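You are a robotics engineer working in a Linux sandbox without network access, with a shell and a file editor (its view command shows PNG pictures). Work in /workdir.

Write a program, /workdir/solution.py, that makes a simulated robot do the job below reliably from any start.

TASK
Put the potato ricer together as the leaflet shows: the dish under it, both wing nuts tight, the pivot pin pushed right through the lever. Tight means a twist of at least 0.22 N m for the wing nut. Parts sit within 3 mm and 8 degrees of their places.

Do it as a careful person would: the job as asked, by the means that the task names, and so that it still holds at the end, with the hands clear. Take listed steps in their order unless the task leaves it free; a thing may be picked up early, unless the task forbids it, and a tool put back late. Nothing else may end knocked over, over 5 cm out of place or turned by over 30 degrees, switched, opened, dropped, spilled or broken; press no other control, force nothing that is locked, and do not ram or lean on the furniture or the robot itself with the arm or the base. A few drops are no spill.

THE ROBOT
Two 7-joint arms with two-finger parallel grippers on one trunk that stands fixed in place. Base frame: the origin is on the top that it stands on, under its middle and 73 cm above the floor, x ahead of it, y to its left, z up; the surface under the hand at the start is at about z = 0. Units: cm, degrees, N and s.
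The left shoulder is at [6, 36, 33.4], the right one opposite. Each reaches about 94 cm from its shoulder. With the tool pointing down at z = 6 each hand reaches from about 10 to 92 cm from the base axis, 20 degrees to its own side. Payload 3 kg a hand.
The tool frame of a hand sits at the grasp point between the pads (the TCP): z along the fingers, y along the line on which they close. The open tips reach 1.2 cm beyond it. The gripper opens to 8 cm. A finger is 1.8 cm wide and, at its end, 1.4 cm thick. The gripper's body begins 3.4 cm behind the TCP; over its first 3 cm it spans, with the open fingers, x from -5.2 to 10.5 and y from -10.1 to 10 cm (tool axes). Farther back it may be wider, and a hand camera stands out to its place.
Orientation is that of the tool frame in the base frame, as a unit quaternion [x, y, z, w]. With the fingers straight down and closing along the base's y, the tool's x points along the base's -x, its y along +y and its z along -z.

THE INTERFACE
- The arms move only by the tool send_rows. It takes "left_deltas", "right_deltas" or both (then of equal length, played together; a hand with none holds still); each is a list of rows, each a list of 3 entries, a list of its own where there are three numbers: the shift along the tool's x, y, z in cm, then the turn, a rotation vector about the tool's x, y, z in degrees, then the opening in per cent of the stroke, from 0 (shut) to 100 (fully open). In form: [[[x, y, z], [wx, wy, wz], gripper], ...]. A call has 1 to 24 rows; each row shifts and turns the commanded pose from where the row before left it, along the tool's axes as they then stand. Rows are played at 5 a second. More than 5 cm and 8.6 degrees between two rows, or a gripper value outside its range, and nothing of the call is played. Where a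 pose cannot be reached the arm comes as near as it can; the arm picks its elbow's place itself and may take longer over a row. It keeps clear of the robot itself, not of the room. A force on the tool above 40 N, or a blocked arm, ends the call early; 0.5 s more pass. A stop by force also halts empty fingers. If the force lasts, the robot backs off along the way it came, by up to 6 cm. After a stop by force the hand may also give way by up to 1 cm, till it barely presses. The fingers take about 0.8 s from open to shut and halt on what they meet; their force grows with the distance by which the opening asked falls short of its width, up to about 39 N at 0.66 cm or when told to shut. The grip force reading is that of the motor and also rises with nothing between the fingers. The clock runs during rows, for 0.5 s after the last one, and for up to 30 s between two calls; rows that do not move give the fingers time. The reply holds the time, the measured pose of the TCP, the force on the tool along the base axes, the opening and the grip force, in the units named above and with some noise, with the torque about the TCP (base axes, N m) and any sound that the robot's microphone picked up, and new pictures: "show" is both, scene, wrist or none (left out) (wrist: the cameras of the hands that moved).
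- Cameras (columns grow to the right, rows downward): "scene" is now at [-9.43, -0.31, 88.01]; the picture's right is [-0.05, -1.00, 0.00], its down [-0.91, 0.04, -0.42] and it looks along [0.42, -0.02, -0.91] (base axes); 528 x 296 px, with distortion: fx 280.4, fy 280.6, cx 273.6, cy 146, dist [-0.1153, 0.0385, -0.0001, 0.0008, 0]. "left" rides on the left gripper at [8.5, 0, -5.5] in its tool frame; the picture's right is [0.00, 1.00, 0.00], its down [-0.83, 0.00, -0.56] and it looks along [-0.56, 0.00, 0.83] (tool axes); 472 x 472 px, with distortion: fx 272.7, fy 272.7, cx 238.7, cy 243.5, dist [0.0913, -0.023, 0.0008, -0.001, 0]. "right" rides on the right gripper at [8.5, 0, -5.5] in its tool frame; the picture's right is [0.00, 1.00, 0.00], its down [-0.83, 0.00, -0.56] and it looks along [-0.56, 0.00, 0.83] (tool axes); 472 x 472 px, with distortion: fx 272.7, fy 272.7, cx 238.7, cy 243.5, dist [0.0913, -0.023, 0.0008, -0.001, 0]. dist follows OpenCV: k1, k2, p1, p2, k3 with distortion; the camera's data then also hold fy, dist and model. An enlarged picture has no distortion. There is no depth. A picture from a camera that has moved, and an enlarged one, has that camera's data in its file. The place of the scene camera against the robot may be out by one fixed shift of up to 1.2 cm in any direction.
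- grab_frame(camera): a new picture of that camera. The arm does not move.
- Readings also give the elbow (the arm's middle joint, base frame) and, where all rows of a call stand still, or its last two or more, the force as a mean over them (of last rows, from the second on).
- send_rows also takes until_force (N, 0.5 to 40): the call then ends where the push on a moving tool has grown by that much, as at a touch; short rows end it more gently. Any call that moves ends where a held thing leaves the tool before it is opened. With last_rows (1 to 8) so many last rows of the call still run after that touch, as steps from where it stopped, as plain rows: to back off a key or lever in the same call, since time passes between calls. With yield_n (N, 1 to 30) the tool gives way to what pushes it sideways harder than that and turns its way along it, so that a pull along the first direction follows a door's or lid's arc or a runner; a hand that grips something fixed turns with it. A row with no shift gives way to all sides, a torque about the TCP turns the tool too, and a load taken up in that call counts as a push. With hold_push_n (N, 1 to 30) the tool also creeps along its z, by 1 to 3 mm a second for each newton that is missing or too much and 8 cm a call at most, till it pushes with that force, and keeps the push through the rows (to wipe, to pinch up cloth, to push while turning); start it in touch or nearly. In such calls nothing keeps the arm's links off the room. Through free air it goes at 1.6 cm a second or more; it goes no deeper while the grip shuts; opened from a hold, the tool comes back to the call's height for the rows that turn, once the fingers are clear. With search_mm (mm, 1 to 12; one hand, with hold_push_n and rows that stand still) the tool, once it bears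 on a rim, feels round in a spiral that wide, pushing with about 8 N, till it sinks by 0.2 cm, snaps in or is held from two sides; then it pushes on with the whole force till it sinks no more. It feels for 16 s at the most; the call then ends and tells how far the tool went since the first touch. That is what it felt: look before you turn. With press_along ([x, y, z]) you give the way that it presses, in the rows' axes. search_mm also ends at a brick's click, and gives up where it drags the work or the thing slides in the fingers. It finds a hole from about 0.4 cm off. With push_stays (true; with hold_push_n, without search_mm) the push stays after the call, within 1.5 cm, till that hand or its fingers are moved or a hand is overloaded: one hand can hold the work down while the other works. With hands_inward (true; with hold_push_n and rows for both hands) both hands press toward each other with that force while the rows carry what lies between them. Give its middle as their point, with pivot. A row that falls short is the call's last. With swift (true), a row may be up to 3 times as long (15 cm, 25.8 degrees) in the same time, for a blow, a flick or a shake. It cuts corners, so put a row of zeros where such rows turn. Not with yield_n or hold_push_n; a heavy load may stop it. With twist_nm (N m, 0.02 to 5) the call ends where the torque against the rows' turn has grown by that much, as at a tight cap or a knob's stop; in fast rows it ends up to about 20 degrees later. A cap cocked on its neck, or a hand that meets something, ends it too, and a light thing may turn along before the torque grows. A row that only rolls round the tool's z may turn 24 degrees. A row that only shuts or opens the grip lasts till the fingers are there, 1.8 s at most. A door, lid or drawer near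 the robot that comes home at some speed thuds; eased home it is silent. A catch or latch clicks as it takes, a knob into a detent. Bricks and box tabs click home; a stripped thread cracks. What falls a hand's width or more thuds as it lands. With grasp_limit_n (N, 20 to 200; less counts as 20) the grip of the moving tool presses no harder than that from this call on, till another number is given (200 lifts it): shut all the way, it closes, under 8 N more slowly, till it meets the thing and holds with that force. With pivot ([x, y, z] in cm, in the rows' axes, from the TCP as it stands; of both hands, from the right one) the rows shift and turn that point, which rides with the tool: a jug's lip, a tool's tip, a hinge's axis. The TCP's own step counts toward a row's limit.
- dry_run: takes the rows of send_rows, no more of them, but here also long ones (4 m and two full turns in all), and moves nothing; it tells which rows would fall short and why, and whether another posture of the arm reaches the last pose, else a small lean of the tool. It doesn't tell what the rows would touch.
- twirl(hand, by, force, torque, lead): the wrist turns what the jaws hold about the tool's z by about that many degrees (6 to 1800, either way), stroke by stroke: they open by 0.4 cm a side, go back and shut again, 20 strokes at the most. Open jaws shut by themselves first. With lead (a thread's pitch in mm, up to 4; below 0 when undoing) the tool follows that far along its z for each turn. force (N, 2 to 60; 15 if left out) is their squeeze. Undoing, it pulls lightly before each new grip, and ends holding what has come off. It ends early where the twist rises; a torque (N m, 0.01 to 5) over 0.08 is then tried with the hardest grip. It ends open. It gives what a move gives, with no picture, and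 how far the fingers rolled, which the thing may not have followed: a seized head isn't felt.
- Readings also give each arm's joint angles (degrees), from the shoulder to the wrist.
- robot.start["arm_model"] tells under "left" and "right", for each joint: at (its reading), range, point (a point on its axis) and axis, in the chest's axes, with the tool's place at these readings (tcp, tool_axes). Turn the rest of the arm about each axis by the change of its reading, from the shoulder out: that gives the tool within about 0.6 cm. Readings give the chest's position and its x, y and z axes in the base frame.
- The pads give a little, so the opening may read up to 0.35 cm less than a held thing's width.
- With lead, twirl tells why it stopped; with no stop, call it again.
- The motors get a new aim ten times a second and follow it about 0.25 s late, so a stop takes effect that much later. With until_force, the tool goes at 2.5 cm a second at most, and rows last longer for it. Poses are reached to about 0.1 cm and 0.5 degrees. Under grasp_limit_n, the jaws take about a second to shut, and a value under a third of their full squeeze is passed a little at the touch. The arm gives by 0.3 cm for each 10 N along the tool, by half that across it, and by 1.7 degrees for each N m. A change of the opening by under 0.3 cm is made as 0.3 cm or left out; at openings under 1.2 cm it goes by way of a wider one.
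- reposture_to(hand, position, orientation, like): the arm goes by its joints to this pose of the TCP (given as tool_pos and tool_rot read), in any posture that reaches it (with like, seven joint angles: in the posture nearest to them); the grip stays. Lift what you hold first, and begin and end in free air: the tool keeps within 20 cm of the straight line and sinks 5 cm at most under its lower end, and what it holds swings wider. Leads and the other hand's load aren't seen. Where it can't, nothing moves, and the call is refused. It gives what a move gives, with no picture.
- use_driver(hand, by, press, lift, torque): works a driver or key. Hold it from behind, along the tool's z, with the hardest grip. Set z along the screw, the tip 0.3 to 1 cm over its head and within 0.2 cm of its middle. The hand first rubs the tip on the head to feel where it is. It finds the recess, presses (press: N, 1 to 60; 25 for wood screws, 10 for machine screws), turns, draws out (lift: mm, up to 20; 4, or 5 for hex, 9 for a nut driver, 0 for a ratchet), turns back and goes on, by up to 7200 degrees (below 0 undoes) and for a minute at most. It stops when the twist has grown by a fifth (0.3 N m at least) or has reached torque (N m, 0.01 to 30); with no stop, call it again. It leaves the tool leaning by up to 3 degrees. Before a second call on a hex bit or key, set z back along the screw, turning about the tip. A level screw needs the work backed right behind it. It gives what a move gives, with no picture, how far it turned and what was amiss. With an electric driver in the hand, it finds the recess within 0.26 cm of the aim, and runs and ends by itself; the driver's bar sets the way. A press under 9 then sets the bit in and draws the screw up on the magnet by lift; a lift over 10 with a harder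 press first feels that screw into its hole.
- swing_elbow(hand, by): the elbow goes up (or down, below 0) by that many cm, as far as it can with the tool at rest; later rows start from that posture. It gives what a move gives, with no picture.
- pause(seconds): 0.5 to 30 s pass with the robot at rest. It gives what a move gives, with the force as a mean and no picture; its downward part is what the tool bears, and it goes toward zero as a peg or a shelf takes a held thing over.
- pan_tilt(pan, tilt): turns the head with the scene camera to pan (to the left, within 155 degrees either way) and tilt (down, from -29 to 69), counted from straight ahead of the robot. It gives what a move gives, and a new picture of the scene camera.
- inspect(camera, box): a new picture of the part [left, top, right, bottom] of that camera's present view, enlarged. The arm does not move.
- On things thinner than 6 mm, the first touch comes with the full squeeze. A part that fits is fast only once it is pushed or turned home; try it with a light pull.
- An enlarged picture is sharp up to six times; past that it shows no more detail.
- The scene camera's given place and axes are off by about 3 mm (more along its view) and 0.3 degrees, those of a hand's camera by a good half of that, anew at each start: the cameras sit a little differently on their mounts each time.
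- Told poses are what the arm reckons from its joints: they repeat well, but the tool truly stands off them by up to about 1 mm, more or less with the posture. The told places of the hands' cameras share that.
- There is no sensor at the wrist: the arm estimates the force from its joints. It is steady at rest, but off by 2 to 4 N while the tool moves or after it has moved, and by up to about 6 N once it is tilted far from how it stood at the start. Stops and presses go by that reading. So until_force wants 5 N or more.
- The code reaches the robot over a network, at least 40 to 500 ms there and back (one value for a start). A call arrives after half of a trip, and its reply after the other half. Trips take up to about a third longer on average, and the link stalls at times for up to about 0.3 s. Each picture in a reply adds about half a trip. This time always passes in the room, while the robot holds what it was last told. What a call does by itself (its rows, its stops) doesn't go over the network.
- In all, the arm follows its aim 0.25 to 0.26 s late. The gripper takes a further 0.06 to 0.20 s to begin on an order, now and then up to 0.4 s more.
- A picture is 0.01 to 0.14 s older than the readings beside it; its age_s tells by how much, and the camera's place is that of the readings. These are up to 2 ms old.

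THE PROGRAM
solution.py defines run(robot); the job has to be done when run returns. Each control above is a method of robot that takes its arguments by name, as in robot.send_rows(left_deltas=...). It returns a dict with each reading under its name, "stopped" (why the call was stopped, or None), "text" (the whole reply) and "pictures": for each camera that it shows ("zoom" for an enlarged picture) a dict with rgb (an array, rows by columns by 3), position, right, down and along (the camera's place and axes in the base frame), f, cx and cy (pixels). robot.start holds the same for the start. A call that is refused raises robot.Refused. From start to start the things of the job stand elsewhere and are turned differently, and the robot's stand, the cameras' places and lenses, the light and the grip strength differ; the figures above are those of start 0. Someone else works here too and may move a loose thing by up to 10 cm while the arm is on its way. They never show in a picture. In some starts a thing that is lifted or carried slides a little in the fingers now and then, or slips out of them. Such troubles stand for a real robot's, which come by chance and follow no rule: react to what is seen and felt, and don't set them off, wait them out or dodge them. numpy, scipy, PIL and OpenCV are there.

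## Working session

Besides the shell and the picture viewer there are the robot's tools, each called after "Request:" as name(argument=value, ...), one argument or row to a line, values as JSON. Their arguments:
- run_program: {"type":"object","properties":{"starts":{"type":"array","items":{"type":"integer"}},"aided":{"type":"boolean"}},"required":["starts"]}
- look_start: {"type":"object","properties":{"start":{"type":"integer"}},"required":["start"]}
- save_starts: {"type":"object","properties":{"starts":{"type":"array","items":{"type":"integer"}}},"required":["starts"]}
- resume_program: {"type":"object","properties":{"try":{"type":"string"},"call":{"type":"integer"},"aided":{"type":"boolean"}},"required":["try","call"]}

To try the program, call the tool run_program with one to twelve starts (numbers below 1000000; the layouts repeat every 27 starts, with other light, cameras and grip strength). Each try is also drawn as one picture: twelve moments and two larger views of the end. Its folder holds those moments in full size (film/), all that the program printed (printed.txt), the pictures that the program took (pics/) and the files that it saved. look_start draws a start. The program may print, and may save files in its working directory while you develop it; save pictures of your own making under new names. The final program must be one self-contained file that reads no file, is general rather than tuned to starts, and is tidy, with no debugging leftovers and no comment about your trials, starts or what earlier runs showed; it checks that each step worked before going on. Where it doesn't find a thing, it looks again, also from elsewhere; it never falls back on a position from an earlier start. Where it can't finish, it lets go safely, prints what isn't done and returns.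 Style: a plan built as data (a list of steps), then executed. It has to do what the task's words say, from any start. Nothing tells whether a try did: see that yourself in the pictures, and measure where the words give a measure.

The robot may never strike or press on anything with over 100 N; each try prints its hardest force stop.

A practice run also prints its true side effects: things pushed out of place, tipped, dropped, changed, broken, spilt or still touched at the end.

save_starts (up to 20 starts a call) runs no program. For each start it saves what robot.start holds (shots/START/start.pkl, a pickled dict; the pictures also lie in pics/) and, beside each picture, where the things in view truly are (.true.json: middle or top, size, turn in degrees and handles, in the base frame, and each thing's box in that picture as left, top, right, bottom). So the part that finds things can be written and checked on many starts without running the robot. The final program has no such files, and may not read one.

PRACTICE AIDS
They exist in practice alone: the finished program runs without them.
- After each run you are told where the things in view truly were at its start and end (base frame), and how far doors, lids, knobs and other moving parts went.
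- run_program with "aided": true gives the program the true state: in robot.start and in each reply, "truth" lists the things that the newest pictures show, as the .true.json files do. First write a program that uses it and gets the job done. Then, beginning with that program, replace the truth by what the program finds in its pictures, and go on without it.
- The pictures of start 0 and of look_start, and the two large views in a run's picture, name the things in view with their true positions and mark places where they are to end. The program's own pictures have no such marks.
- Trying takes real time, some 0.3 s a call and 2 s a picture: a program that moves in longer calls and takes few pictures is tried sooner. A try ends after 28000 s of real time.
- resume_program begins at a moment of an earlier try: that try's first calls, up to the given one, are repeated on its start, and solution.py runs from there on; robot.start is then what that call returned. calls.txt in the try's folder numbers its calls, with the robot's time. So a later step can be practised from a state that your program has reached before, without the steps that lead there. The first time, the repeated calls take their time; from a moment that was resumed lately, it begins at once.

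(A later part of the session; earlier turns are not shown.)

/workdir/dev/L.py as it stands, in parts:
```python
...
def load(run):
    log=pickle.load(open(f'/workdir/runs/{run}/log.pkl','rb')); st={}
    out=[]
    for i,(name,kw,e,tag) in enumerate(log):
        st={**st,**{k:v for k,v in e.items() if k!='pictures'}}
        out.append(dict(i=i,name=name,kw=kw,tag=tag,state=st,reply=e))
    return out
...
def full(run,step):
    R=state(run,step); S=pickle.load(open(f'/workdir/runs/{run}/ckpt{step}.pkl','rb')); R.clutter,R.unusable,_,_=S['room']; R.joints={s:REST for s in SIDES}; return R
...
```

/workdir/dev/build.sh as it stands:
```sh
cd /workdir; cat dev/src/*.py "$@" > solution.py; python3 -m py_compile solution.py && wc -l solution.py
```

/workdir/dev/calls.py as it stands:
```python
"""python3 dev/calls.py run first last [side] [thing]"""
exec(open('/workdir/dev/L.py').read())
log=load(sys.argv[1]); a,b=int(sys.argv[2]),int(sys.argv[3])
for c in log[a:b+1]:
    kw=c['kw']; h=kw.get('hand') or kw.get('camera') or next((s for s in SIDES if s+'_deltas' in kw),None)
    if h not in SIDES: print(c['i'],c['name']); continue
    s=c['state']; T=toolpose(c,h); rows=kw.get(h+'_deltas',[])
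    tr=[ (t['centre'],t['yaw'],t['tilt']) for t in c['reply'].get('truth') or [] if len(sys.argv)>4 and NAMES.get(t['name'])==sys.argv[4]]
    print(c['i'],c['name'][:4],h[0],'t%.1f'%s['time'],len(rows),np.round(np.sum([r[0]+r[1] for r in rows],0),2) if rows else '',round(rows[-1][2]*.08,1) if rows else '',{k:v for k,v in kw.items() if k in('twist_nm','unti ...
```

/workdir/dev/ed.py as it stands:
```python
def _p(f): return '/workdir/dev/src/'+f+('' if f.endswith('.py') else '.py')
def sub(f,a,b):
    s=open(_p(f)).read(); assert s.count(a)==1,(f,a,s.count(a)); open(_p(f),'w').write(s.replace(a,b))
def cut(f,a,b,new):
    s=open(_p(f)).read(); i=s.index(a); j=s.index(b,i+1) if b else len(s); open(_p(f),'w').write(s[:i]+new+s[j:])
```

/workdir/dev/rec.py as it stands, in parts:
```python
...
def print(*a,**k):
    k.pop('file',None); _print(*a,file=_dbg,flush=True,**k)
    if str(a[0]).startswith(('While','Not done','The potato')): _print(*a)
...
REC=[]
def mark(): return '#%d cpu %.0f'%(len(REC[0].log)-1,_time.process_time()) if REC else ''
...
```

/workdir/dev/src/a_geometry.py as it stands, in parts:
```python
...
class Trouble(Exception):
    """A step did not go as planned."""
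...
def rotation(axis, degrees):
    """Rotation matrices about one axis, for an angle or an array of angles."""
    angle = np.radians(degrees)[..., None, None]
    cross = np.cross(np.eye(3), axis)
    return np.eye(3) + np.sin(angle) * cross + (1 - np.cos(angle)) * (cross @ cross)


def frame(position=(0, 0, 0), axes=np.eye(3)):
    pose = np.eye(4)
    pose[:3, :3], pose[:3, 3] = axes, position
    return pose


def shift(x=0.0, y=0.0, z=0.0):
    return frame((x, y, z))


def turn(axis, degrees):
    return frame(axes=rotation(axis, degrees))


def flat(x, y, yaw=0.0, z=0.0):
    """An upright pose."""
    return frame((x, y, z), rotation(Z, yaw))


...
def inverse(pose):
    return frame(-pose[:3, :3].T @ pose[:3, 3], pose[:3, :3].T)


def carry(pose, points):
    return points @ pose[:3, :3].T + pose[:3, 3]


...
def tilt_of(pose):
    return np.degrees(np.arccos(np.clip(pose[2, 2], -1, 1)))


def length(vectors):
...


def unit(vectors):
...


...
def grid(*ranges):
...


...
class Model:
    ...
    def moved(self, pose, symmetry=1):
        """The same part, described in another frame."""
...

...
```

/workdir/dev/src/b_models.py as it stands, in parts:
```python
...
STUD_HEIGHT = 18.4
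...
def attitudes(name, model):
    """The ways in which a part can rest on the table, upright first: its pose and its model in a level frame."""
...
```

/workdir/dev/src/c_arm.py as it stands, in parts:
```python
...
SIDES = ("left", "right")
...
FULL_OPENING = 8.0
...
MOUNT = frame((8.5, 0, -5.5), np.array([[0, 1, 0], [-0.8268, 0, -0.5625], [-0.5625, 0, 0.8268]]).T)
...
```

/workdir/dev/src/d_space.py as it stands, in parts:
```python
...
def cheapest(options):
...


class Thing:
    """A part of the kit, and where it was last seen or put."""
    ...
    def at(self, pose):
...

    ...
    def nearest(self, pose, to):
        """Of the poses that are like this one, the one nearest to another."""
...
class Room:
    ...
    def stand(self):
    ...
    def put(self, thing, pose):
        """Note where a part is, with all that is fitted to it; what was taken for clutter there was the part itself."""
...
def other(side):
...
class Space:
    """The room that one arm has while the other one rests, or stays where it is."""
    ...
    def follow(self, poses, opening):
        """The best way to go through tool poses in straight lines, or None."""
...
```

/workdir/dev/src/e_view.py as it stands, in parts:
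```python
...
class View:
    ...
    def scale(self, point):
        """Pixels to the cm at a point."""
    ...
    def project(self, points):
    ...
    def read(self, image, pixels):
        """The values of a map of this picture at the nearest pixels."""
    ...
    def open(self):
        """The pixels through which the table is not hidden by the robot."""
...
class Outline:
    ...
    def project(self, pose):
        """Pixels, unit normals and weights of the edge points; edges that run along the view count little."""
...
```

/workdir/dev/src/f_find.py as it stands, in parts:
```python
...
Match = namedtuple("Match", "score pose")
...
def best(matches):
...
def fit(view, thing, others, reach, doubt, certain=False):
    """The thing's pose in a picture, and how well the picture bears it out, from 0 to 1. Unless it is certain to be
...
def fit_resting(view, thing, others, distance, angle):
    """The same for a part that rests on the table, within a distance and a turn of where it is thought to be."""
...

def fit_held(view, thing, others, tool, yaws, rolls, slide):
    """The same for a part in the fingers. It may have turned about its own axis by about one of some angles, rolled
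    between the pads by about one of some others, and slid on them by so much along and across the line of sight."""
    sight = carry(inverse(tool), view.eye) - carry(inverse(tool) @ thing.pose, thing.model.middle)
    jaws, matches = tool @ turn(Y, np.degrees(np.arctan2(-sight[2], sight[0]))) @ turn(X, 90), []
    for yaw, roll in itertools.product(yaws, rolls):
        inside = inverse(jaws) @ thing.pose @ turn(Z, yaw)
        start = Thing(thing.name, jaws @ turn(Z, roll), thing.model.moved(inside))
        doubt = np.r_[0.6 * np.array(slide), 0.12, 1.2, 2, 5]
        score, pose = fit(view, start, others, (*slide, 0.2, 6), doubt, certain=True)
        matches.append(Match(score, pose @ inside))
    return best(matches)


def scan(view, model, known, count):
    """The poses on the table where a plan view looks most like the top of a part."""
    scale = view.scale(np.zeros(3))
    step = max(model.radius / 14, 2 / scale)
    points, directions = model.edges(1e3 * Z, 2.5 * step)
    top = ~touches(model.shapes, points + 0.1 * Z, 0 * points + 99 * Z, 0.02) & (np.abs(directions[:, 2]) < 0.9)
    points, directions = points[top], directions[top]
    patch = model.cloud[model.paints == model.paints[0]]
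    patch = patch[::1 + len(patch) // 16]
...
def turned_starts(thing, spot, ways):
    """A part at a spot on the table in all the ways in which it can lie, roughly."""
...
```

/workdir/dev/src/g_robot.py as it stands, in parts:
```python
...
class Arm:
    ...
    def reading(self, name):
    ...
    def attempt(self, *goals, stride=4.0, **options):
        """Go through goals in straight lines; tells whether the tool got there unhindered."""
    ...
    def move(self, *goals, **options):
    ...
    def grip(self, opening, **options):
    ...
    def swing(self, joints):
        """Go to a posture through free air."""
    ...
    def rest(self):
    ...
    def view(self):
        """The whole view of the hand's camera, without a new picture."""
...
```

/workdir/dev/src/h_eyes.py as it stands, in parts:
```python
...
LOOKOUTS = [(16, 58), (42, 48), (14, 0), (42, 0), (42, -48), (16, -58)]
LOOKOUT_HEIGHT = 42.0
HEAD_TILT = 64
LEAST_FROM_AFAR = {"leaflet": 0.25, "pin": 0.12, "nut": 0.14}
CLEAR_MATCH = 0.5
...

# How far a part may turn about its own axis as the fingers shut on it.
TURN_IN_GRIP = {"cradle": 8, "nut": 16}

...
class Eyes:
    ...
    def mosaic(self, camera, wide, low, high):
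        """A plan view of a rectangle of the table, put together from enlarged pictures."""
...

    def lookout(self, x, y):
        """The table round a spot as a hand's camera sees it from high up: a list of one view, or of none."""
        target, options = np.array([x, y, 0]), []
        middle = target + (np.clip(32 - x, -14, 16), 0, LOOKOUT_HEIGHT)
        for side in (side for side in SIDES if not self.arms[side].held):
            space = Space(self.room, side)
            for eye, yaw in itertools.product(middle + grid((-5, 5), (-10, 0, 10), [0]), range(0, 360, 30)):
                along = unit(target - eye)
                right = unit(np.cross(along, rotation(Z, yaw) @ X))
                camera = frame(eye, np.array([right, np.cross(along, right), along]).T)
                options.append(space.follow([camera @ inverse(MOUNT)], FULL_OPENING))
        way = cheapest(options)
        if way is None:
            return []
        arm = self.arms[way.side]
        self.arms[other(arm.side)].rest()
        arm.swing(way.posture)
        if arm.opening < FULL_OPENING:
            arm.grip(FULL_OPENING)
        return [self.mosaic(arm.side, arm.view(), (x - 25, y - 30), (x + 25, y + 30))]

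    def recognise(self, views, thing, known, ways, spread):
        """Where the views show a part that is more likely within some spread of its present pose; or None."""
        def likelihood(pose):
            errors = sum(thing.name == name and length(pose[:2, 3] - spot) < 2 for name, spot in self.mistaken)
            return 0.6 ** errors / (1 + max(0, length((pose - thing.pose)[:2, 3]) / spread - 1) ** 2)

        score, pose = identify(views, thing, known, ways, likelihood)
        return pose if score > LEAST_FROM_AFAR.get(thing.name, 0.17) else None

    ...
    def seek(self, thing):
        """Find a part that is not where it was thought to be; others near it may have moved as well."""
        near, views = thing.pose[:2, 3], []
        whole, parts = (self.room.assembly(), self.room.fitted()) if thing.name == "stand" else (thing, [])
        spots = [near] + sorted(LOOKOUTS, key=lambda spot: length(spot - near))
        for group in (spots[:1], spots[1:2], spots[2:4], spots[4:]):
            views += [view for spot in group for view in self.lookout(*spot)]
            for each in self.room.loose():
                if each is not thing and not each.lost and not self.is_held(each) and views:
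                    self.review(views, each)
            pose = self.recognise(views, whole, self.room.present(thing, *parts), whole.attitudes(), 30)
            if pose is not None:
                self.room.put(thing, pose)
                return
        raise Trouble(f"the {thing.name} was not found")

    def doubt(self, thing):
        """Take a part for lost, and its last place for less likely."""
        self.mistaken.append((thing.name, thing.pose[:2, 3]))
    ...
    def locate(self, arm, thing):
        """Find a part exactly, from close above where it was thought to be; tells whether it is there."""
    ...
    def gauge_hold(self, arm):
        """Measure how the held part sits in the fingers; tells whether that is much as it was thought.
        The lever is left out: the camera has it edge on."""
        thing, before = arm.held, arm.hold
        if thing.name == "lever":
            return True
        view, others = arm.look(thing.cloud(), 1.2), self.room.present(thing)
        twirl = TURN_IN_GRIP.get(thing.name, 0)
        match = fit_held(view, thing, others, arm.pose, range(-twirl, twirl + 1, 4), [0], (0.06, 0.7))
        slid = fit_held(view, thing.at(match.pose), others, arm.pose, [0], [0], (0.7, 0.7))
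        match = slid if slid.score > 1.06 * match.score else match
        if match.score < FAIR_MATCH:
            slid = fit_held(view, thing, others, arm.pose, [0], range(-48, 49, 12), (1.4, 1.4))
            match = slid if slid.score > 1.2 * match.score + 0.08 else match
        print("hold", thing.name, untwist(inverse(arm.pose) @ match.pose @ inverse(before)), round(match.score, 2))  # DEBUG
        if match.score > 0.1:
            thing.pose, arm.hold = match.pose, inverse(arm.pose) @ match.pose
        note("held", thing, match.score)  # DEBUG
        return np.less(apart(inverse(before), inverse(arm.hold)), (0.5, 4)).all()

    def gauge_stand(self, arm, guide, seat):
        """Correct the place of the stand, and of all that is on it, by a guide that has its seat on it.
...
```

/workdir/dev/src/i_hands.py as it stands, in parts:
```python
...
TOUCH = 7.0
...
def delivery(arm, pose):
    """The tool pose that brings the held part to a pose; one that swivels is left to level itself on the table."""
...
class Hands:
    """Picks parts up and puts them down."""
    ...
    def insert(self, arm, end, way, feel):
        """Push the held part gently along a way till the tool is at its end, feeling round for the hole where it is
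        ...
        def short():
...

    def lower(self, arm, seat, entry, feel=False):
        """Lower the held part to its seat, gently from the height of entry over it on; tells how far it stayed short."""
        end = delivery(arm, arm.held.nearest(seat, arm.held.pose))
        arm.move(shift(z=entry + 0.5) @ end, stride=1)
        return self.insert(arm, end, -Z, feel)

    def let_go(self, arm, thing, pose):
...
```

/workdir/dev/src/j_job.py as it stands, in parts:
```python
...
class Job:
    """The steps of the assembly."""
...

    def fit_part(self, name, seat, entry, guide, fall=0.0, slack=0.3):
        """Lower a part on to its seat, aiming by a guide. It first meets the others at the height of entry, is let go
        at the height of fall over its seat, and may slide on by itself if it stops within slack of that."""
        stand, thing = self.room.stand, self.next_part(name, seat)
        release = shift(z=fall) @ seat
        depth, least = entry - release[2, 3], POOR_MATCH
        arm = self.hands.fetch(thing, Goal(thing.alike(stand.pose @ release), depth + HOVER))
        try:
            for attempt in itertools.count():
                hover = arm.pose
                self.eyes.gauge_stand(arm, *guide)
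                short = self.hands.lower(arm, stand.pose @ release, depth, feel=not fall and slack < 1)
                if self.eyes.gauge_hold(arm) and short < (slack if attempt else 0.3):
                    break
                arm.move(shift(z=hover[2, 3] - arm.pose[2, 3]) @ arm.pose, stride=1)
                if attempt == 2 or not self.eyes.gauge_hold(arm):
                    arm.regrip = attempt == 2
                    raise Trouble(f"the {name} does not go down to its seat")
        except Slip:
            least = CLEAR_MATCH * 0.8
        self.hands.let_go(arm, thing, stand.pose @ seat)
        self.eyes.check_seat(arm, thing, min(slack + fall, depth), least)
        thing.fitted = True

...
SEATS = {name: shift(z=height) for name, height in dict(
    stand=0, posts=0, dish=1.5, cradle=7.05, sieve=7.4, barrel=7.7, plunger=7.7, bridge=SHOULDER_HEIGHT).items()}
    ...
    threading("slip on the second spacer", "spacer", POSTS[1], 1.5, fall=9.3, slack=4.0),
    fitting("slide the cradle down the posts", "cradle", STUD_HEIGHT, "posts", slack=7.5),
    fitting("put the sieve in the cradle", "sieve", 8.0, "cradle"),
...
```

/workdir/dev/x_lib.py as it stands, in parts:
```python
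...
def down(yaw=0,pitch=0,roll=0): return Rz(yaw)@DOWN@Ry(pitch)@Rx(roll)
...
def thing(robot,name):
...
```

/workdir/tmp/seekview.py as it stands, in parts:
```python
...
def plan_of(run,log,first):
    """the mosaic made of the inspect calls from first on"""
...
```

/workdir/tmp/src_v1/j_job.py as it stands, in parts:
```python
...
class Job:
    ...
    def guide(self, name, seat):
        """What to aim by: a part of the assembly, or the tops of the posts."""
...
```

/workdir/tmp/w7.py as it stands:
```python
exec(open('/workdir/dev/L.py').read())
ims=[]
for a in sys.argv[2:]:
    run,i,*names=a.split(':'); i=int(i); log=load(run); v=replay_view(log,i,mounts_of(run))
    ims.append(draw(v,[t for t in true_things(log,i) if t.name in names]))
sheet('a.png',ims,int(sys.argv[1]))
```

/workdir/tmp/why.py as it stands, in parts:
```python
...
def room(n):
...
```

```bash
cd /workdir && python3 - <<'E'
exec(open('/workdir/dev/ed.py').read())
cut('f_find','def fit_held','def scan','''def fit_held(view, thing, others, tool, slide, yaws=(0,), leans=(0,), rolls=(0,)):
    """The same for a part in the fingers, which may have slid on the pads by so much along and across the line of
    sight. It may also have turned about its own axis, leant to one pad and rolled between them by some angles."""
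    hold = inverse(tool) @ thing.pose
    sight = carry(inverse(tool), view.eye) - carry(hold, thing.model.middle)
    jaws, matches = turn(Y, np.degrees(np.arctan2(-sight[2], sight[0]))) @ turn(X, 90), []
    for yaw, lean, roll in itertools.product(yaws, leans, rolls):
        inside = inverse(jaws) @ turn(X, lean) @ hold @ turn(Z, yaw)
        start = Thing(thing.name, tool @ jaws @ turn(Z, roll), thing.model.moved(inside))
        doubt = np.r_[0.6 * np.array(slide), 0.12, 1.2, 2, 5]
        score, pose = fit(view, start, others, (*slide, 0.2, 6), doubt, certain=True)
        matches.append(Match(score, pose @ inside))
    return best(matches)


''')
sub('h_eyes','''# How far a part may turn about its own axis as the fingers shut on it.
TURN_IN_GRIP = {"cradle": 8, "nut": 16}''','''# How a part may turn as the fingers shut on it and take its weight.
SETTLING = {"cradle": dict(yaws=range(-8, 9, 2), leans=(-1.5, 0, 1.5)), "nut": dict(yaws=range(-16, 17, 4))}''')
sub('h_eyes','''        twirl = TURN_IN_GRIP.get(thing.name, 0)
        match = fit_held(view, thing, others, arm.pose, range(-twirl, twirl + 1, 4), [0], (0.06, 0.7))
        slid = fit_held(view, thing.at(match.pose), others, arm.pose, [0], [0], (0.7, 0.7))
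''','''        match = fit_held(view, thing, others, arm.pose, (0.06, 0.7), **SETTLING.get(thing.name, {}))
        slid = fit_held(view, thing.at(match.pose), others, arm.pose, (0.7, 0.7))
''')
sub('h_eyes','arm.pose, [0], range(-48, 49, 12), (1.4, 1.4))','arm.pose, (1.4, 1.4), rolls=range(-48, 49, 12))')
cut('h_eyes','    def lookout','    def recognise','''    def overlook(self, x, y):
        """Bring a hand's camera to look at a spot of the table from high up: the arm, or None."""
        target, options = np.array([x, y, 0]), []
        middle = target + (np.clip(32 - x, -14, 16), 0, LOOKOUT_HEIGHT)
        for side in (side for side in SIDES if not self.arms[side].held):
            space = Space(self.room, side)
            for eye, yaw in itertools.product(middle + grid((-5, 5), (-10, 0, 10), [0]), range(0, 360, 30)):
                along = unit(target - eye)
                right = unit(np.cross(along, rotation(Z, yaw) @ X))
                camera = frame(eye, np.array([right, np.cross(along, right), along]).T)
                options.append(space.follow([camera @ inverse(MOUNT)], FULL_OPENING))
        way = cheapest(options)
        if way is None:
            return None
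        arm = self.arms[way.side]
        self.arms[other(arm.side)].rest()
        arm.swing(way.posture)
        if arm.opening < FULL_OPENING:
            arm.grip(FULL_OPENING)
        return arm

    def lookout(self, x, y):
        """The table round a spot as a hand's camera sees it from high up: a list of one view, or of none."""
        arm = self.overlook(x, y)
        return [self.mosaic(arm.side, arm.view(), (x - 25, y - 30), (x + 25, y + 30))] if arm else []

''')
E
cat > tmp/t5.py <<'E'
__name__='x'
exec(open('/workdir/tmp/seekview.py').read())
# how well do zoomed looks from ~42 cm separate upright from lying?  (tiles of the mosaic are 2.4x only)
run='035_start35'; log=load(run); R=full(run,13)
nut=[t for t in R.things if t.name=='nut' and not t.fitted][0]
for f in (427,437,447):
  tiles=plan_of(run,log,f); T=nut.at(flat(43.1,60.4,-130))
  v=min(tiles,key=lambda v:length(v.project(T.pose[:3,3])-236)); print(v.scale(T.pose[:3,3]),v.project(T.pose[:3,3]))
  ms=[fit_resting(v,st,[],1.5,19) for st in turned_starts(nut,np.array([43.8,59.3,1]),nut.attitudes())]
  print(' '.join('%.2f/%.0f'%(m.score,tilt_of(m.pose)) for m in sorted(ms,key=lambda m:-m.score)[:8]))
E
python3 tmp/t5.py
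```

```text
15.18562585972819 [257.43 297.  ]
0.45/0 0.44/90 0.43/90 0.39/90 0.38/0 0.38/90 0.36/90 0.35/90
15.104250549274088 [269.49 305.16]
0.47/0 0.45/90 0.43/90 0.41/90 0.40/90 0.40/90 0.39/0 0.38/90
14.262437441606899 [390.92 120.9 ]
0.36/0 0.34/0 0.31/90 0.29/90 0.27/90 0.26/90 0.25/90 0.24/90
```

```bash
cd /workdir && python3 - <<'E'
exec(open('/workdir/dev/ed.py').read())
sub('h_eyes','''    def overlook(self, x, y):
        """Bring a hand's camera to look at a spot of the table from high up: the arm, or None."""
        target, options = np.array([x, y, 0]), []
        middle = target + (np.clip(32 - x, -14, 16), 0, LOOKOUT_HEIGHT)
''','''    def overlook(self, x, y, height):
        """Bring a hand's camera to look at a spot of the table from a height: the arm, or None."""
        target, options = np.array([x, y, 0]), []
        middle = target + (np.clip(32 - x, -14, 16), 0, height)
''')
sub('h_eyes','arm = self.overlook(x, y)\n','arm = self.overlook(x, y, LOOKOUT_HEIGHT)\n')
sub('h_eyes','LOOKOUT_HEIGHT = 42.0\n','LOOKOUT_HEIGHT = 42.0\nCLOSE_LOOK_HEIGHT = 30.0\n')
sub('h_eyes','''            if pose is not None:
                self.room.put(thing, pose)
                return
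        raise Trouble(f"the {thing.name} was not found")
''','''            if pose is not None:
                thing.pose, thing.lost = (thing.pose, thing.lost) if parts else (pose, False)
''') if False else None
sub('h_eyes','''            if pose is not None:
                self.room.put(thing, pose)
                return
        raise Trouble(f"the {thing.name} was not found")
''','''            if pose is not None:
                self.room.put(thing, pose)
                arm = None if parts else self.overlook(*pose[:2, 3], CLOSE_LOOK_HEIGHT)
                if arm is None or self.locate(arm, thing):
                    return
        raise Trouble(f"the {thing.name} was not found")
''')
sub('i_hands','''    def lower(self, arm, seat, entry, feel=False):
        """Lower the held part to its seat, gently from the height of entry over it on; tells how far it stayed short."""
        end = delivery(arm, arm.held.nearest(seat, arm.held.pose))
        arm.move(shift(z=entry + 0.5) @ end, stride=1)
        return self.insert(arm, end, -Z, feel)
''','''    def ease_over(self, arm, level):
        """Work the held part down over the shoulders of the posts, which it meets at a tool pose, in small circles.
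        Tells whether it has passed both; left hanging on one, it tilts, and would jam further down."""
        circles = [frame(0.13 * rotation(Z, 45 * row) @ X + (0.35 - row / 22) * Z) @ level for row in range(24)]
        passed = (arm.attempt(circles[0], stride=0.3, until_force=TOUCH)
                  and arm.attempt(*circles[1:], shift(z=-0.7) @ level, until_force=2 * TOUCH))
        print("eased", passed, arm.reading("wrist_force"), mark())  # DEBUG
        return passed and self.eyes.gauge_hold(arm) and tilt_of(arm.held.pose) < 4

    def lower(self, arm, seat, entry, feel=False, shoulder=0.0):
        """Lower the held part to its seat, gently from the height of entry over it on, and past a shoulder at some
        height over it, if any; tells how far it stayed short."""
        end = delivery(arm, arm.held.nearest(seat, arm.held.pose))
        arm.move(shift(z=entry + 0.5) @ end, stride=1)
        if shoulder and not self.ease_over(arm, shift(z=shoulder) @ end):
            return shoulder
        return self.insert(arm, end, -Z, feel)
''')
sub('j_job','''    def fit_part(self, name, seat, entry, guide, fall=0.0, slack=0.3):
        """Lower a part on to its seat, aiming by a guide. It first meets the others at the height of entry, is let go
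        at the height of fall over its seat, and may slide on by itself if it stops within slack of that."""''',
'''    def fit_part(self, name, seat, entry, guide, fall=0.0, slack=0.3, shoulder=0.0):
        """Lower a part on to its seat, aiming by a guide. It first meets the others at the height of entry. It may have
        to pass a shoulder, or be let go for a fall, so far over its seat; stopped within slack, it slides on by itself."""''')
sub('j_job','''short = self.hands.lower(arm, stand.pose @ release, depth, feel=not fall and slack < 1)''','''short = self.hands.lower(arm, stand.pose @ release, depth, not fall and slack < 1, shoulder)''')
sub('j_job','''"cradle", STUD_HEIGHT, "posts", slack=7.5),''','''"cradle", STUD_HEIGHT, "posts", slack=7.5, shoulder=8.75),''')
E
sed -i 's/def ease_over(self, arm, level):/def ease_over(self, arm, meeting):/; s/\* Z) @ level for row/* Z) @ meeting for row/; s/shift(z=-0.7) @ level, until/shift(z=-0.7) @ meeting, until/' dev/src/i_hands.py
grep -n "^== 6\|^== 7" runs/035_start31/dbg.txt runs/035_start35/dbg.txt; grep -l "0.11 0.02\|2.32 -8.17" runs/035_*/dbg.txt; grep -B8 -A14 " 2.32 -8.17" runs/035_*/dbg.txt | cut -c1-170
echo "RESUME=('035_start31',6); STOP_AT=7" > tmp/res.py; bash dev/build.sh dev/rec.py tmp/res.py
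```

```text
runs/035_start31/dbg.txt:104:== 6 slide the cradle down the posts 305.0 #183 cpu 90
runs/035_start35/dbg.txt:97:== 6 slide the cradle down the posts 316.7 #176 cpu 87
runs/035_start35/dbg.txt:120:== 7 put the sieve in the cradle 379.9 #216 cpu 96
runs/035_start40/dbg.txt
runs/035_start40/dbg.txt-hold cradle [-0.01 -0.01  0.   -0.08  0.06  0.2 ] 0.79
runs/035_start40/dbg.txt-   held cradle 0.79 err [0.   0.03 0.24] yaw 0.3 tilt 0.0/0 #195 cpu 99
runs/035_start40/dbg.txt-guide posts [0.01 0.06 0.07 0.01 0.02 0.09] 0.56
runs/035_start40/dbg.txt-   stand stand 0.56 err [0.01 0.05 0.  ] yaw -0.3 tilt 0.0/0 #196 cpu 99
runs/035_start40/dbg.txt-   #198 send_rows stopped in row 17 (right hand): the force on the tool changed by as much as was asked; the 
runs/035_start40/dbg.txt-lower cradle 7.78 [-0.06 -0.05  7.78] [0.3, -0.3, 1.2] #198 cpu 99
runs/035_start40/dbg.txt-   #199 send_rows stopped in row 3 (right hand): the force on the tool changed by as much as was asked; the  
runs/035_start40/dbg.txt-lower cradle 7.66 [-0.07 -0.06  7.66] [-3.0, -2.0, 1.0] #199 cpu 99
runs/035_start40/dbg.txt:hold cradle [ 0.11  0.02  0.    2.32 -8.17  0.68] 0.8
runs/035_start40/dbg.txt-   held cradle 0.80 err [0.01 0.02 1.38] yaw 0.4 tilt 8.3/8 #200 cpu 100
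runs/035_start40/dbg.txt-hold cradle [-0.02 -0.06  0.1  -3.78  0.01 -0.62] 0.8
runs/035_start40/dbg.txt-   held cradle 0.80 err [0.08 0.09 1.61] yaw -0.4 tilt 8.6/9 #202 cpu 102
runs/035_start40/dbg.txt-guide posts [ 0.05  0.02  0.07  0.01  0.02 -0.08] 0.57
runs/035_start40/dbg.txt-   stand stand 0.57 err [-0.01 -0.    0.  ] yaw -0.4 tilt 0.0/0 #203 cpu 102
runs/035_start40/dbg.txt-   #206 send_rows stopped in row 17 (right hand): the force on the tool changed by as much as was asked; the 
runs/035_start40/dbg.txt-lower cradle 0.64 [0.03 0.08 0.64] [0.2, -0.7, -0.4] #206 cpu 102
runs/035_start40/dbg.txt-lower cradle -0.16 [-0.    0.08 -0.16] [-0.6, -0.8, 2.7] #207 cpu 102
runs/035_start40/dbg.txt-hold cradle [ 0.03  0.02 -0.13  1.08 -0.38  0.16] 0.78
runs/035_start40/dbg.txt-   held cradle 0.78 err [ 0.01 -0.03  0.23] yaw -0.1 tilt 1.4/1 #208 cpu 103
runs/035_start40/dbg.txt-seat cradle [ 0.06  0.03 -0.02 -0.38 -0.16  0.16] 0.8
runs/035_start40/dbg.txt-   seated cradle 0.80 err [-0.01 -0.1   0.05] yaw -0.4 tilt 0.0/0 #211 cpu 103
runs/035_start40/dbg.txt-== 7 put the sieve in the cradle 341.4 #211 cpu 103
runs/035_start40/dbg.txt-plan sieve right 19.0 0.0
2304 solution.py
```

```bash
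cd /workdir && cat > tmp/exp_ease.py <<'E'
RESUME=('035_start31',6); STOP_AT=7
_lower=Hands.lower
def lower(self,arm,seat,entry,feel=False,shoulder=0.0):
    if shoulder and not hasattr(self,'done'):
        self.done=1
        for off in [(0,0,0),(.13,0,0),(-.13,0,0),(0,.13,0),(0,-.13,0),(0,0,1),(0,0,-1),(.1,.1,.5),(-.1,.08,-.6),(.22,0,0),(0,.1,1.3)]:
            hover=arm.pose
            self.eyes.gauge_stand(arm,'posts',SEATS['posts'])
            s=self.room.stand.pose@SEATS['cradle']@flat(*off)
            end=delivery(arm,arm.held.nearest(s,arm.held.pose))
            arm.move(shift(z=entry+.5)@end,stride=1)
            ok=self.ease_over(arm,shift(z=shoulder)@end)
            print('RESULT',off,ok,[(t['centre'],t['yaw'],t['tilt']) for t in REC[0].log[-1][2]['truth'] if t['name'] in('ricer cradle','ricer stand')],arm.width)
            arm.move(shift(z=hover[2,3]-arm.pose[2,3])@arm.pose,stride=1)
            self.eyes.gauge_hold(arm)
        self.eyes.gauge_stand(arm,'posts',SEATS['posts']); seat=self.room.stand.pose@SEATS['cradle']
    return _lower(self,arm,seat,entry,feel,shoulder)
Hands.lower=lower
E
bash dev/build.sh dev/rec.py tmp/exp_ease.py
```

```text
2321 solution.py
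```

Request:
resume_program(
  try="035_start31",
  call=183,
  aided=true,
)

```text
start 31: the program ran to its end; ended at 547 s after 86 calls; force stops 1, the hardest at 40 N; side effects: none; picture: runs/036_start31/film.png
truly, at the start (base frame, cm): ricer stand middle [27.4, 33.1, 9.2], turned -86.0 degrees; mash dish middle [26.4, 52.0, 2.2], turned -96.0 degrees; spacer tube middle [27.1, 67.9, 2.8], turned -72.0 degrees; spacer tube middle [17.9, 61.8, 2.8], turned -83.0 degrees; ricer cradle middle [41.1, 55.5, 0.5], turned -98.0 degrees; ricing sieve middle [41.0, 39.7, 1.0], turned -66.0 degrees; ricer barrel middle [43.0, 27.6, 3.0], turned -96.0 degrees; ricer plunger middle [39.1, 14.0, 5.5], turned -64.0 degrees; ricer bridge middle [19.6, 11.9, 2.4], turned -82.0 degrees; ricer lever middle [17.9, -3.7, 0.9], turned -87.0 degrees; pivot pin middle [31.1, 12.4, 1.0], turned -125.0 degrees; wing nut middle [32.9, 69.7, 1.0], turned -105.0 degrees; wing nut middle [32.7, -1.5, 1.0], turned -42.0 degrees; ricer leaflet middle [58.6, 34.5, 13.3], turned -90.0 degrees; green lid knob middle [23.5, -17.5, 1.7], turned 180.0 degrees
truly, at the end (base frame, cm): ricer stand middle [27.8, 11.8, 9.2], turned -82.0 degrees; mash dish middle [27.8, 11.8, 3.7], turned -135.0 degrees; spacer tube middle [28.8, 4.9, 4.3], turned 164.0 degrees; spacer tube middle [26.8, 18.7, 4.3], turned 175.0 degrees; ricer cradle middle [27.7, 11.8, 7.5], turned 98.0 degrees; ricing sieve middle [41.0, 39.7, 1.0], turned -66.0 degrees; ricer plunger middle [39.1, 14.0, 5.5], turned -64.0 degrees; ricer bridge middle [42.0, -9.8, 2.4], turned 9.0 degrees; ricer lever middle [17.9, -3.7, 0.9], turned -87.0 degrees; pivot pin middle [41.9, 3.9, 1.0],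 turned 10.0 degrees; wing nut middle [32.9, 69.7, 1.0], turned -105.0 degrees; wing nut middle [32.7, -1.5, 1.0], turned -42.0 degrees; ricer leaflet middle [58.6, 34.5, 13.3], turned -90.0 degrees; green lid knob middle [23.5, -17.5, 1.7], turned 180.0 degrees
The potato ricer is put together.
```

```bash
cd /workdir && grep "RESULT\|eased\|#.*stopped\|While\|^lower\|seated" runs/036_start31/dbg.txt | cut -c1-200; grep -n "force" runs/035_start31/dbg.txt | head -5 | cut -c1-220
```

```text
eased True [-2.9, -1.0, -0.8] #18 cpu 12
RESULT (0, 0, 0) True [([27.7, 11.8, 9.2], -81.0, 0), ([27.7, 11.7, 15.6], 99.0, 1)] 0.73
eased True [-0.4, 3.6, -1.0] #25 cpu 22
RESULT (0.13, 0, 0) True [([27.7, 11.8, 9.2], -81.0, 0), ([27.7, 11.7, 15.7], 99.0, 2)] 0.73
eased True [-2.8, -3.8, 0.3] #32 cpu 32
RESULT (-0.13, 0, 0) False [([27.7, 11.8, 9.2], -81.0, 0), ([27.7, 11.9, 15.7], 100.0, 5)] 0.73
eased True [-5.1, 0.6, 0.5] #39 cpu 41
RESULT (0, 0.13, 0) True [([27.7, 11.8, 9.2], -81.0, 0), ([27.7, 11.8, 15.6], 99.0, 3)] 0.73
eased True [0.1, -0.9, -1.2] #46 cpu 50
RESULT (0, -0.13, 0) True [([27.7, 11.8, 9.2], -81.0, 0), ([27.6, 11.7, 15.6], 99.0, 0)] 0.73
eased True [-2.6, -0.9, 0.8] #53 cpu 59
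RESULT (0, 0, 1) True [([27.7, 11.8, 9.2], -81.0, 0), ([27.7, 11.8, 15.4], 99.0, 3)] 0.73
eased True [-1.6, 0.7, -0.6] #60 cpu 68
RESULT (0, 0, -1) True [([27.7, 11.8, 9.2], -81.0, 0), ([27.7, 11.8, 15.6], 99.0, 1)] 0.72
eased True [-4.5, -0.8, -1.0] #67 cpu 77
RESULT (0.1, 0.1, 0.5) True [([27.7, 11.8, 9.2], -81.0, 0), ([27.7, 11.8, 15.6], 99.0, 2)] 0.73
eased True [-1.0, -1.4, -0.1] #74 cpu 85
RESULT (-0.1, 0.08, -0.6) True [([27.7, 11.8, 9.2], -81.0, 0), ([27.7, 11.8, 15.6], 99.0, 3)] 0.69
eased True [-2.7, 3.0, -0.1] #81 cpu 93
RESULT (0.22, 0, 0) True [([27.7, 11.8, 9.2], -81.0, 0), ([27.7, 11.7, 15.5], 99.0, 3)] 0.7
   #83 send_rows stopped in row 5 (left hand): the held thing left the tool; the commanded pose is now the  
   seated cradle 0.81 err [-0.01  0.02  0.05] yaw 1.2 tilt 0.0/0 #86 cpu 98
30:   #79 send_rows stopped in row 9 (right hand): the force on the tool changed by as much as was asked; the  
43:   #96 send_rows stopped in row 9 (right hand): the force on the tool changed by as much as was asked; the  
49:   #106 send_rows stopped in row 16 (right hand): the force on the tool passed its limit at 40 N (the readin 
66:   #135 send_rows stopped in row 5 (left hand): the force on the tool changed by as much as was asked; the c 
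115:   #199 send_rows stopped in row 18 (left hand): the force on the tool changed by as much as was asked; the  
```

```bash
cd /workdir && sed -n 19,56p runs/035_start31/dbg.txt | cut -c1-200; python3 dev/calls.py 035_start31 100 112 stand | cut -c1-250
```

```text
== 2 set the stand within reach 43.5 #63 cpu 45
site 20.0 [26.19 13.33] 88 ['bridge', 'pin']
plan pin right 15.5 2.0
plan pin right 23.8 10.0
   located pin 0.74 err [ 0.02 -0.04  0.  ] yaw -0.0 tilt 0.0/0 #68 cpu 49
there pin [ 0.04 -0.08  0.11  0.14 -0.31  0.1 ] 0.78 #71 cpu 49
grip pin 4.59 23.3
hold pin [-0.02 -0.03 -0.05  0.4  -0.36  0.65] 0.79
   held pin 0.79 err [-0.02 -0.07  0.09] yaw -0.2 tilt 0.6/0 #74 cpu 50
hold pin [ 0.01  0.   -0.    0.18  0.1   0.05] 0.72
   held pin 0.72 err [0.01 0.04 0.08] yaw -0.6 tilt 0.2/1 #77 cpu 51
   #79 send_rows stopped in row 9 (right hand): the force on the tool changed by as much as was asked; the  
lower pin -0.03 [ 0.05 -0.   -0.03] [-0.5, 0.0, -0.9] #79 cpu 51
aside pin [42.  4.]
site 16.0 [26.19 13.33] 88 ['bridge']
plan bridge right 5.1 0.0
plan bridge right 10.5 2.0
   located bridge 0.78 err [0.04 0.03 0.  ] yaw 0.1 tilt 0.0/0 #85 cpu 55
there bridge [-0.   -0.09  0.13  0.51 -0.13  0.04] 0.76 #88 cpu 55
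grip bridge 2.35 24.2
hold bridge [-0.08 -0.01 -0.21  0.21 -2.41  0.17] 0.69
   held bridge 0.69 err [ 0.1  -0.01  0.06] yaw 0.1 tilt 2.4/0 #91 cpu 57
hold bridge [ 0.01 -0.01 -0.02  0.06  0.02  0.07] 0.7
   held bridge 0.70 err [-0.    0.09  0.32] yaw -0.2 tilt 0.2/2 #94 cpu 59
   #96 send_rows stopped in row 9 (right hand): the force on the tool changed by as much as was asked; the  
lower bridge 0.15 [ 0.04 -0.07  0.15] [-1.4, -1.5, -2.2] #96 cpu 59
aside bridge [ 42. -10.]
site 12.0 [26.19 13.33] 88 []
   located stand 0.79 err [-0.01  0.11  0.  ] yaw 0.3 tilt 0.0/0 #102 cpu 62
grip stand 0.75 24.0
   #106 send_rows stopped in row 16 (right hand): the force on the tool passed its limit at 40 N (the readin 
   located stand 0.80 err [0.05 0.05 0.  ] yaw -0.4 tilt 0.0/0 #109 cpu 62
site 9.1 [28.35 11.5 ] 95 []
   located stand 0.80 err [0.06 0.07 0.  ] yaw -0.4 tilt 0.0/0 #111 cpu 65
grip stand 0.75 24.0
   located stand 0.77 err [-0.01  0.05  0.  ] yaw 0.1 tilt 0.0/0 #118 cpu 65
== 3 put the dish in its ring 187.3 #118 cpu 65
plan dish left 28.7 0.0
100 repo r t155.2 0    -> [27.78 26.25 24.64] yaw 4 tilt 0.3 w 4.15 0.1 F [-1.1, 0.3, 0.3] M [-0.09, -0.02, 0.05]  [([27.4, 33.1, 9.2], -86.0, 0)]
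101 send r t156.6 1 [ 0.05  0.01  0.04  0.23 -0.11  0.02] 3.5  -> [27.9  26.23 24.55] yaw 4 tilt 0.5 w 3.46 0.1 F [-0.8, -1.1, -0.3] M [0.14, 0.06, 0.03]  [([27.4, 33.1, 9.2], -86.0, 0)]
102 insp r t156.6 0    -> [27.9  26.23 24.55] yaw 4 tilt 0.5 w 3.46 0.1 F [-0.8, -1.1, -0.3] M [0.14, 0.06, 0.03]  [([27.4, 33.1, 9.2], -86.0, 0)]
103 send r t158.2 1 [ 0.01 -0.   -0.05 -0.45 -0.13  0.1 ] 3.5  -> [27.9  26.23 24.62] yaw 4 tilt 0.4 w 3.46 0.1 F [0.5, -0.9, 0.6] M [0.13, 0.03, 0.04]  [([27.4, 33.1, 9.2], -86.0, 0)]
104 send r t161.8 15 [ 0.03 -0.01  7.02  0.1   0.35  0.22] 3.5 {'until_force': 10} -> [27.88 26.21 17.58] yaw 4 tilt 0.3 w 3.46 0.1 F [-0.7, -1.1, -0.3] M [0.21, 0.03, 0.05]  [([27.4, 33.1, 9.2], -86.0, 0)]
105 send r t163.1 1 [0. 0. 0. 0. 0. 0.] 0.0  -> [27.91 26.14 17.52] yaw 4 tilt 0.2 w 0.75 24.0 F [-2.8, -4.9, 0.7] M [0.33, -0.2, -0.01]  [([27.4, 33.1, 9.2], -86.0, 0)]
106 send r t166.8 24 [-2.   17.79 -0.88  0.12 -0.11  6.52] 0.0  -> [26.87 16.37 18.7 ] yaw -0 tilt 0.2 w 0.73 24.1 F [-1.5, 0.9, -13.2] M [-0.17, -0.11, 0.0] stopped in row 16 (right hand): the forc [([26.9, 23.3, 9.2], -90.0, 0)]
107 send r t168.6 1 [0. 0. 0. 0. 0. 0.] 3.5  -> [26.88 16.35 18.75] yaw -0 tilt 0.2 w 3.54 0.1 F [-0.2, -1.3, -0.6] M [0.25, 0.07, 0.07]  [([26.9, 23.3, 9.2], -90.0, 0)]
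108 send r t169.9 3 [-0.01 -0.01 -5.85  0.    0.    0.  ] 3.5  -> [26.88 16.4  24.34] yaw -0 tilt 0.2 w 3.54 0.0 F [-0.5, -2.0, 0.1] M [0.19, -0.09, -0.07]  [([26.9, 23.3, 9.2], -90.0, 0)]
109 insp r t169.9 0    -> [26.88 16.4  24.34] yaw -0 tilt 0.2 w 3.54 0.0 F [-0.5, -2.0, 0.1] M [0.19, -0.09, -0.07]  [([26.9, 23.3, 9.2], -90.0, 0)]
110 send r t173.5 1 [ 0.02  0.05 -0.26 -0.11  0.11  0.02] 3.5  -> [26.88 16.31 24.5 ] yaw -0 tilt 0.2 w 3.54 0.0 F [-0.5, -0.4, 0.3] M [0.06, 0.03, -0.04]  [([26.9, 23.3, 9.2], -90.0, 0)]
111 insp r t173.5 0    -> [26.88 16.31 24.5 ] yaw -0 tilt 0.2 w 3.54 0.0 F [-0.5, -0.4, 0.3] M [0.06, 0.03, -0.04]  [([26.9, 23.3, 9.2], -90.0, 0)]
112 send r t175.1 1 [ 0.03 -0.06 -0.1  -0.11  0.11  0.06] 3.5  -> [26.93 16.39 24.65] yaw -0 tilt 0.2 w 3.54 0.1 F [-0.8, -0.4, -1.0] M [0.01, -0.13, -0.02]  [([26.9, 23.3, 9.2], -90.0, 0)]
```

```bash
cd /workdir && python3 tmp/w7.py 3 035_start31:102 035_start31:109 035_start31:118; python3 - <<'E'
exec(open('/workdir/dev/L.py').read())
log=load('035_start31'); print(log[106]['reply']['text']); 
for r in log[106]['kw']['right_deltas']: print(np.round(r[0],2),np.round(r[1],2))
E
```

```text
time: 166.8
left_tool_pos: [11.65, 43.19, 53.82]
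left_tool_rot: [-0.223, 0.964, -0.048, -0.134]
left_wrist_force: [-2.0, -1.0, 0.2]
left_moment: [0.14, -0.06, 0.16]
left_gripper_width: 8.0
left_finger_force: 0.0
left_joint angles: [-0.2, -71.4, -13.1, 132.8, -6.0, 132.4, 19.8]
left_elbow: [-21.4, 37.79, 51.11]
right_tool_pos: [26.87, 16.37, 18.7]
right_tool_rot: [1.0, -0.003, -0.001, -0.001]
right_wrist_force: [-1.5, 0.9, -13.2]
right_moment: [-0.17, -0.11, 0.0]
right_gripper_width: 0.73
right_finger_force: 24.1
right_joint angles: [31.5, 17.3, 37.4, 123.4, -15.0, 43.7, -101.1]
right_elbow: [16.7, -23.61, 61.6]
right joints allow a turn about the tool's z of: [230.0, -130.0]
chest position: [0.01, -0.02, 33.39]
chest axes: [[1.0, 0.0, -0.0001], [0.0, 1.0, -0.0001], [0.0001, 0.0001, 1.0]]
head pan, tilt: [0.1, 64.0]
stops so far: 1, the hardest at 40 N
stopped in row 16 (right hand): the force on the tool passed its limit at 40 N (the readings are from after the stop); the commanded pose is now the measured one
[ 0.01 -0.09 -0.88] [ 0.12 -0.11  0.1 ]
[-0.17  0.98  0.  ] [ 0.   -0.    0.54]
[-0.16  0.99  0.  ] [0.   0.   0.54]
[-0.1   0.66  0.  ] [0.   0.   0.32]
[-0.1   0.66  0.  ] [0.   0.   0.32]
[-0.1   0.66  0.  ] [ 0.   -0.    0.32]
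[-0.09  0.66  0.  ] [0.   0.   0.29]
[-0.09  0.66  0.  ] [ 0.   -0.    0.29]
[-0.09  0.66  0.  ] [0.   0.   0.29]
[-0.08  0.66  0.  ] [ 0.   -0.    0.26]
[-0.08  0.66  0.  ] [0.   0.   0.26]
[-0.08  0.66  0.  ] [ 0.   -0.    0.26]
[-0.11  0.99  0.  ] [0.   0.   0.34]
[-0.1   0.99  0.  ] [ 0.   -0.    0.34]
[-0.07  0.66  0.  ] [0.  0.  0.2]
[-0.06  0.66  0.  ] [ 0.  -0.   0.2]
[-0.06  0.66  0.  ] [0.  0.  0.2]
[-0.09  1.    0.  ] [0.   0.   0.27]
[-0.08  1.    0.  ] [ 0.   -0.    0.27]
[-0.05  0.66  0.  ] [0.   0.   0.16]
[-0.05  0.66  0.  ] [0.   0.   0.16]
[-0.05  0.66  0.  ] [ 0.   -0.    0.16]
[-0.07  1.    0.  ] [0.   0.   0.22]
[-0.07  1.    0.  ] [ 0.   -0.    0.22]
```

View /workdir/tmp/a.png

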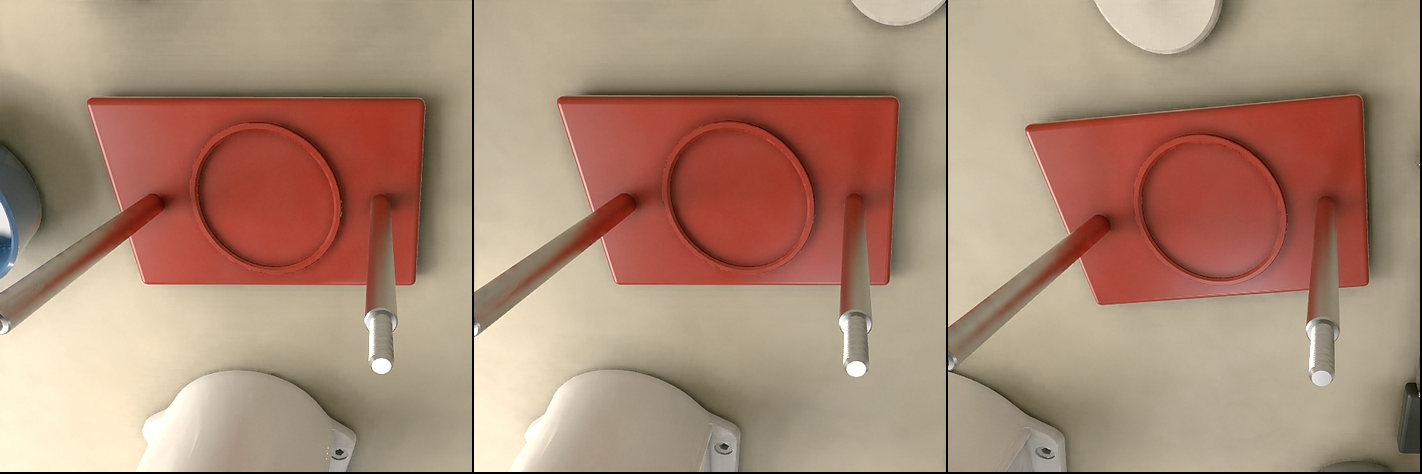

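```bash
cd /workdir && cat > tmp/res.py <<'E'
RESUME=('035_start35',13); STOP_AT=14
_np=Job.next_part
def next_part(self,name,seat):
    t=_np(self,name,seat)
    if not hasattr(self,'once'): self.once=1; t.lost=True; t.pose=flat(43,60,0,24); self.arms['left'].opening=0
    return t
Job.next_part=next_part
E
bash dev/build.sh dev/rec.py tmp/res.py
```

```text
2310 solution.py
```

Request:
resume_program(
  try="035_start35",
  call=424,
  aided=true,
)

```text
start 35: the program ran to its end; ended at 854 s after 34 calls; force stops 0; side effects: none; picture: runs/037_start35/film.png
truly, at the start (base frame, cm): ricer stand middle [24.2, 34.1, 9.2], turned -76.0 degrees; ricer cradle middle [35.8, 57.3, 0.5], turned -81.0 degrees; ricing sieve middle [40.2, 41.1, 1.0], turned -88.0 degrees; ricer barrel middle [40.4, 28.6, 3.0], turned -113.0 degrees; ricer plunger middle [38.1, 18.2, 5.5], turned -83.0 degrees; ricer bridge middle [18.5, 10.1, 2.4], turned -78.0 degrees; ricer lever middle [41.9, -2.0, 0.9], turned -97.0 degrees; pivot pin middle [48.2, 13.0, 1.0], turned -96.0 degrees; wing nut middle [32.7, 69.9, 1.0], turned -97.0 degrees; wing nut middle [53.9, 9.2, 1.0], turned -89.0 degrees; ricer leaflet middle [57.3, 38.7, 13.3], turned -90.0 degrees; green lid knob middle [23.5, -17.5, 1.7], turned 180.0 degrees; short vented board middle [45.5, -30.5, 3.2], turned -90.0 degrees; short vented board middle [41.5, -30.5, 3.2], turned -90.0 degrees; short vented board middle [37.5, -30.5, 3.2], turned -90.0 degrees
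truly, at the end (base frame, cm): ricer stand middle [27.2, 0.6, 9.2], turned -82.0 degrees; mash dish middle [27.4, 0.6, 3.7], turned -154.0 degrees; spacer tube middle [26.3, 7.5, 4.3], turned -143.0 degrees; spacer tube middle [28.2, -6.4, 4.3], turned -125.0 degrees; ricer cradle middle [27.2, 0.6, 7.5], turned 98.0 degrees; ricing sieve middle [27.3, 0.6, 8.4], turned -152.0 degrees; ricer barrel middle [27.3, 0.6, 10.7], turned -35.0 degrees; ricer plunger middle [27.3, 0.6, 13.2], turned -66.0 degrees; ricer bridge middle [27.5, 0.5, 18.2], turned -82.0 degrees; ricer lever middle [45.9, 4.0, 0.9], turned 38.0 degrees; wing nut middle [28.2, -6.4, 18.6], turned 97.0 degrees; wing nut middle [26.3, 7.5, 17.8], turned -132.0 degrees; green lid knob middle [23.5, -17.5, 1.7], turned 180.0 degrees; long vented board middle [29.5, -30.5, 3.2], turned -90.0 degrees; long vented board middle [25.5, -30.5, 3.2], turned -90.0 degrees; short vented board middle [33.5, -30.5, 3.2], turned -90.0 degrees
The potato ricer is put together.
```

```bash
cd /workdir && cut -c1-170 runs/037_start35/dbg.txt
```

```text
== 13 put on the second wing nut 788.3 #0 cpu 1
identify nut 0.22@44,59/90 0.09@21,86/90
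   located nut 0.59 err [0.1  0.06 0.  ] yaw 0.1 tilt 0.0/0 #13 cpu 8
plan nut left 17.4 8.0
   located nut 0.60 err [0.   0.01 0.  ] yaw 0.5 tilt 0.0/0 #16 cpu 9
there nut [-0.01 -0.09 -0.03  0.19 -0.09  0.05] 0.63 #19 cpu 9
grip nut 3.54 26.8
hold nut [ 0.   -0.    0.01 -0.1   0.09 -0.08] 0.51
   held nut 0.51 err [0.03 0.02 0.04] yaw 0.7 tilt 0.2/0 #22 cpu 12
hold nut [-0.01  0.    0.01  0.06 -0.21  0.1 ] 0.62
   held nut 0.62 err [-0.05 -0.06 -0.03] yaw 0.2 tilt 0.1/1 #26 cpu 16
guide post [-0.03  0.03  0.05  0.01 -0.07 -0.  ] 0.62
   stand stand 0.62 err [ 0.09 -0.04  0.  ] yaw 0.1 tilt 0.0/0 #27 cpu 16
   #29 send_rows stopped in row 6 (left hand): the force on the tool changed by as much as was asked; the c 
lower nut 0.74 [0.08 0.02 0.74] [-1.5, 0.4, 0.9] #29 cpu 16
   #30 send_rows stopped in row 2 (left hand): it sank and bears again, or is held from two sides; the comm the left tool went since the first touch: [-0.13, -0.03, -0.16
felt nut -0.11 [-0.14 -0.01 -0.11] [-2.1, 3.2, 2.1] #30 cpu 16
hold nut [-0.08 -0.   -0.1  -0.48  0.02  0.16] 0.58
   held nut 0.58 err [-0.04  0.01  0.04] yaw 0.5 tilt 0.2/0 #31 cpu 20
seat nut [-0.01  0.18 -0.02 -0.73  0.18 -0.98] 0.7
   seated nut 0.70 err [ 0.17  0.03 -0.05] yaw 1.1 tilt 0.0/0 #34 cpu 20
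The potato ricer is put together.
```

```bash
cd /workdir && bash dev/build.sh dev/rec.py && cp -r dev/src tmp/src_038
```

```text
2303 solution.py
```

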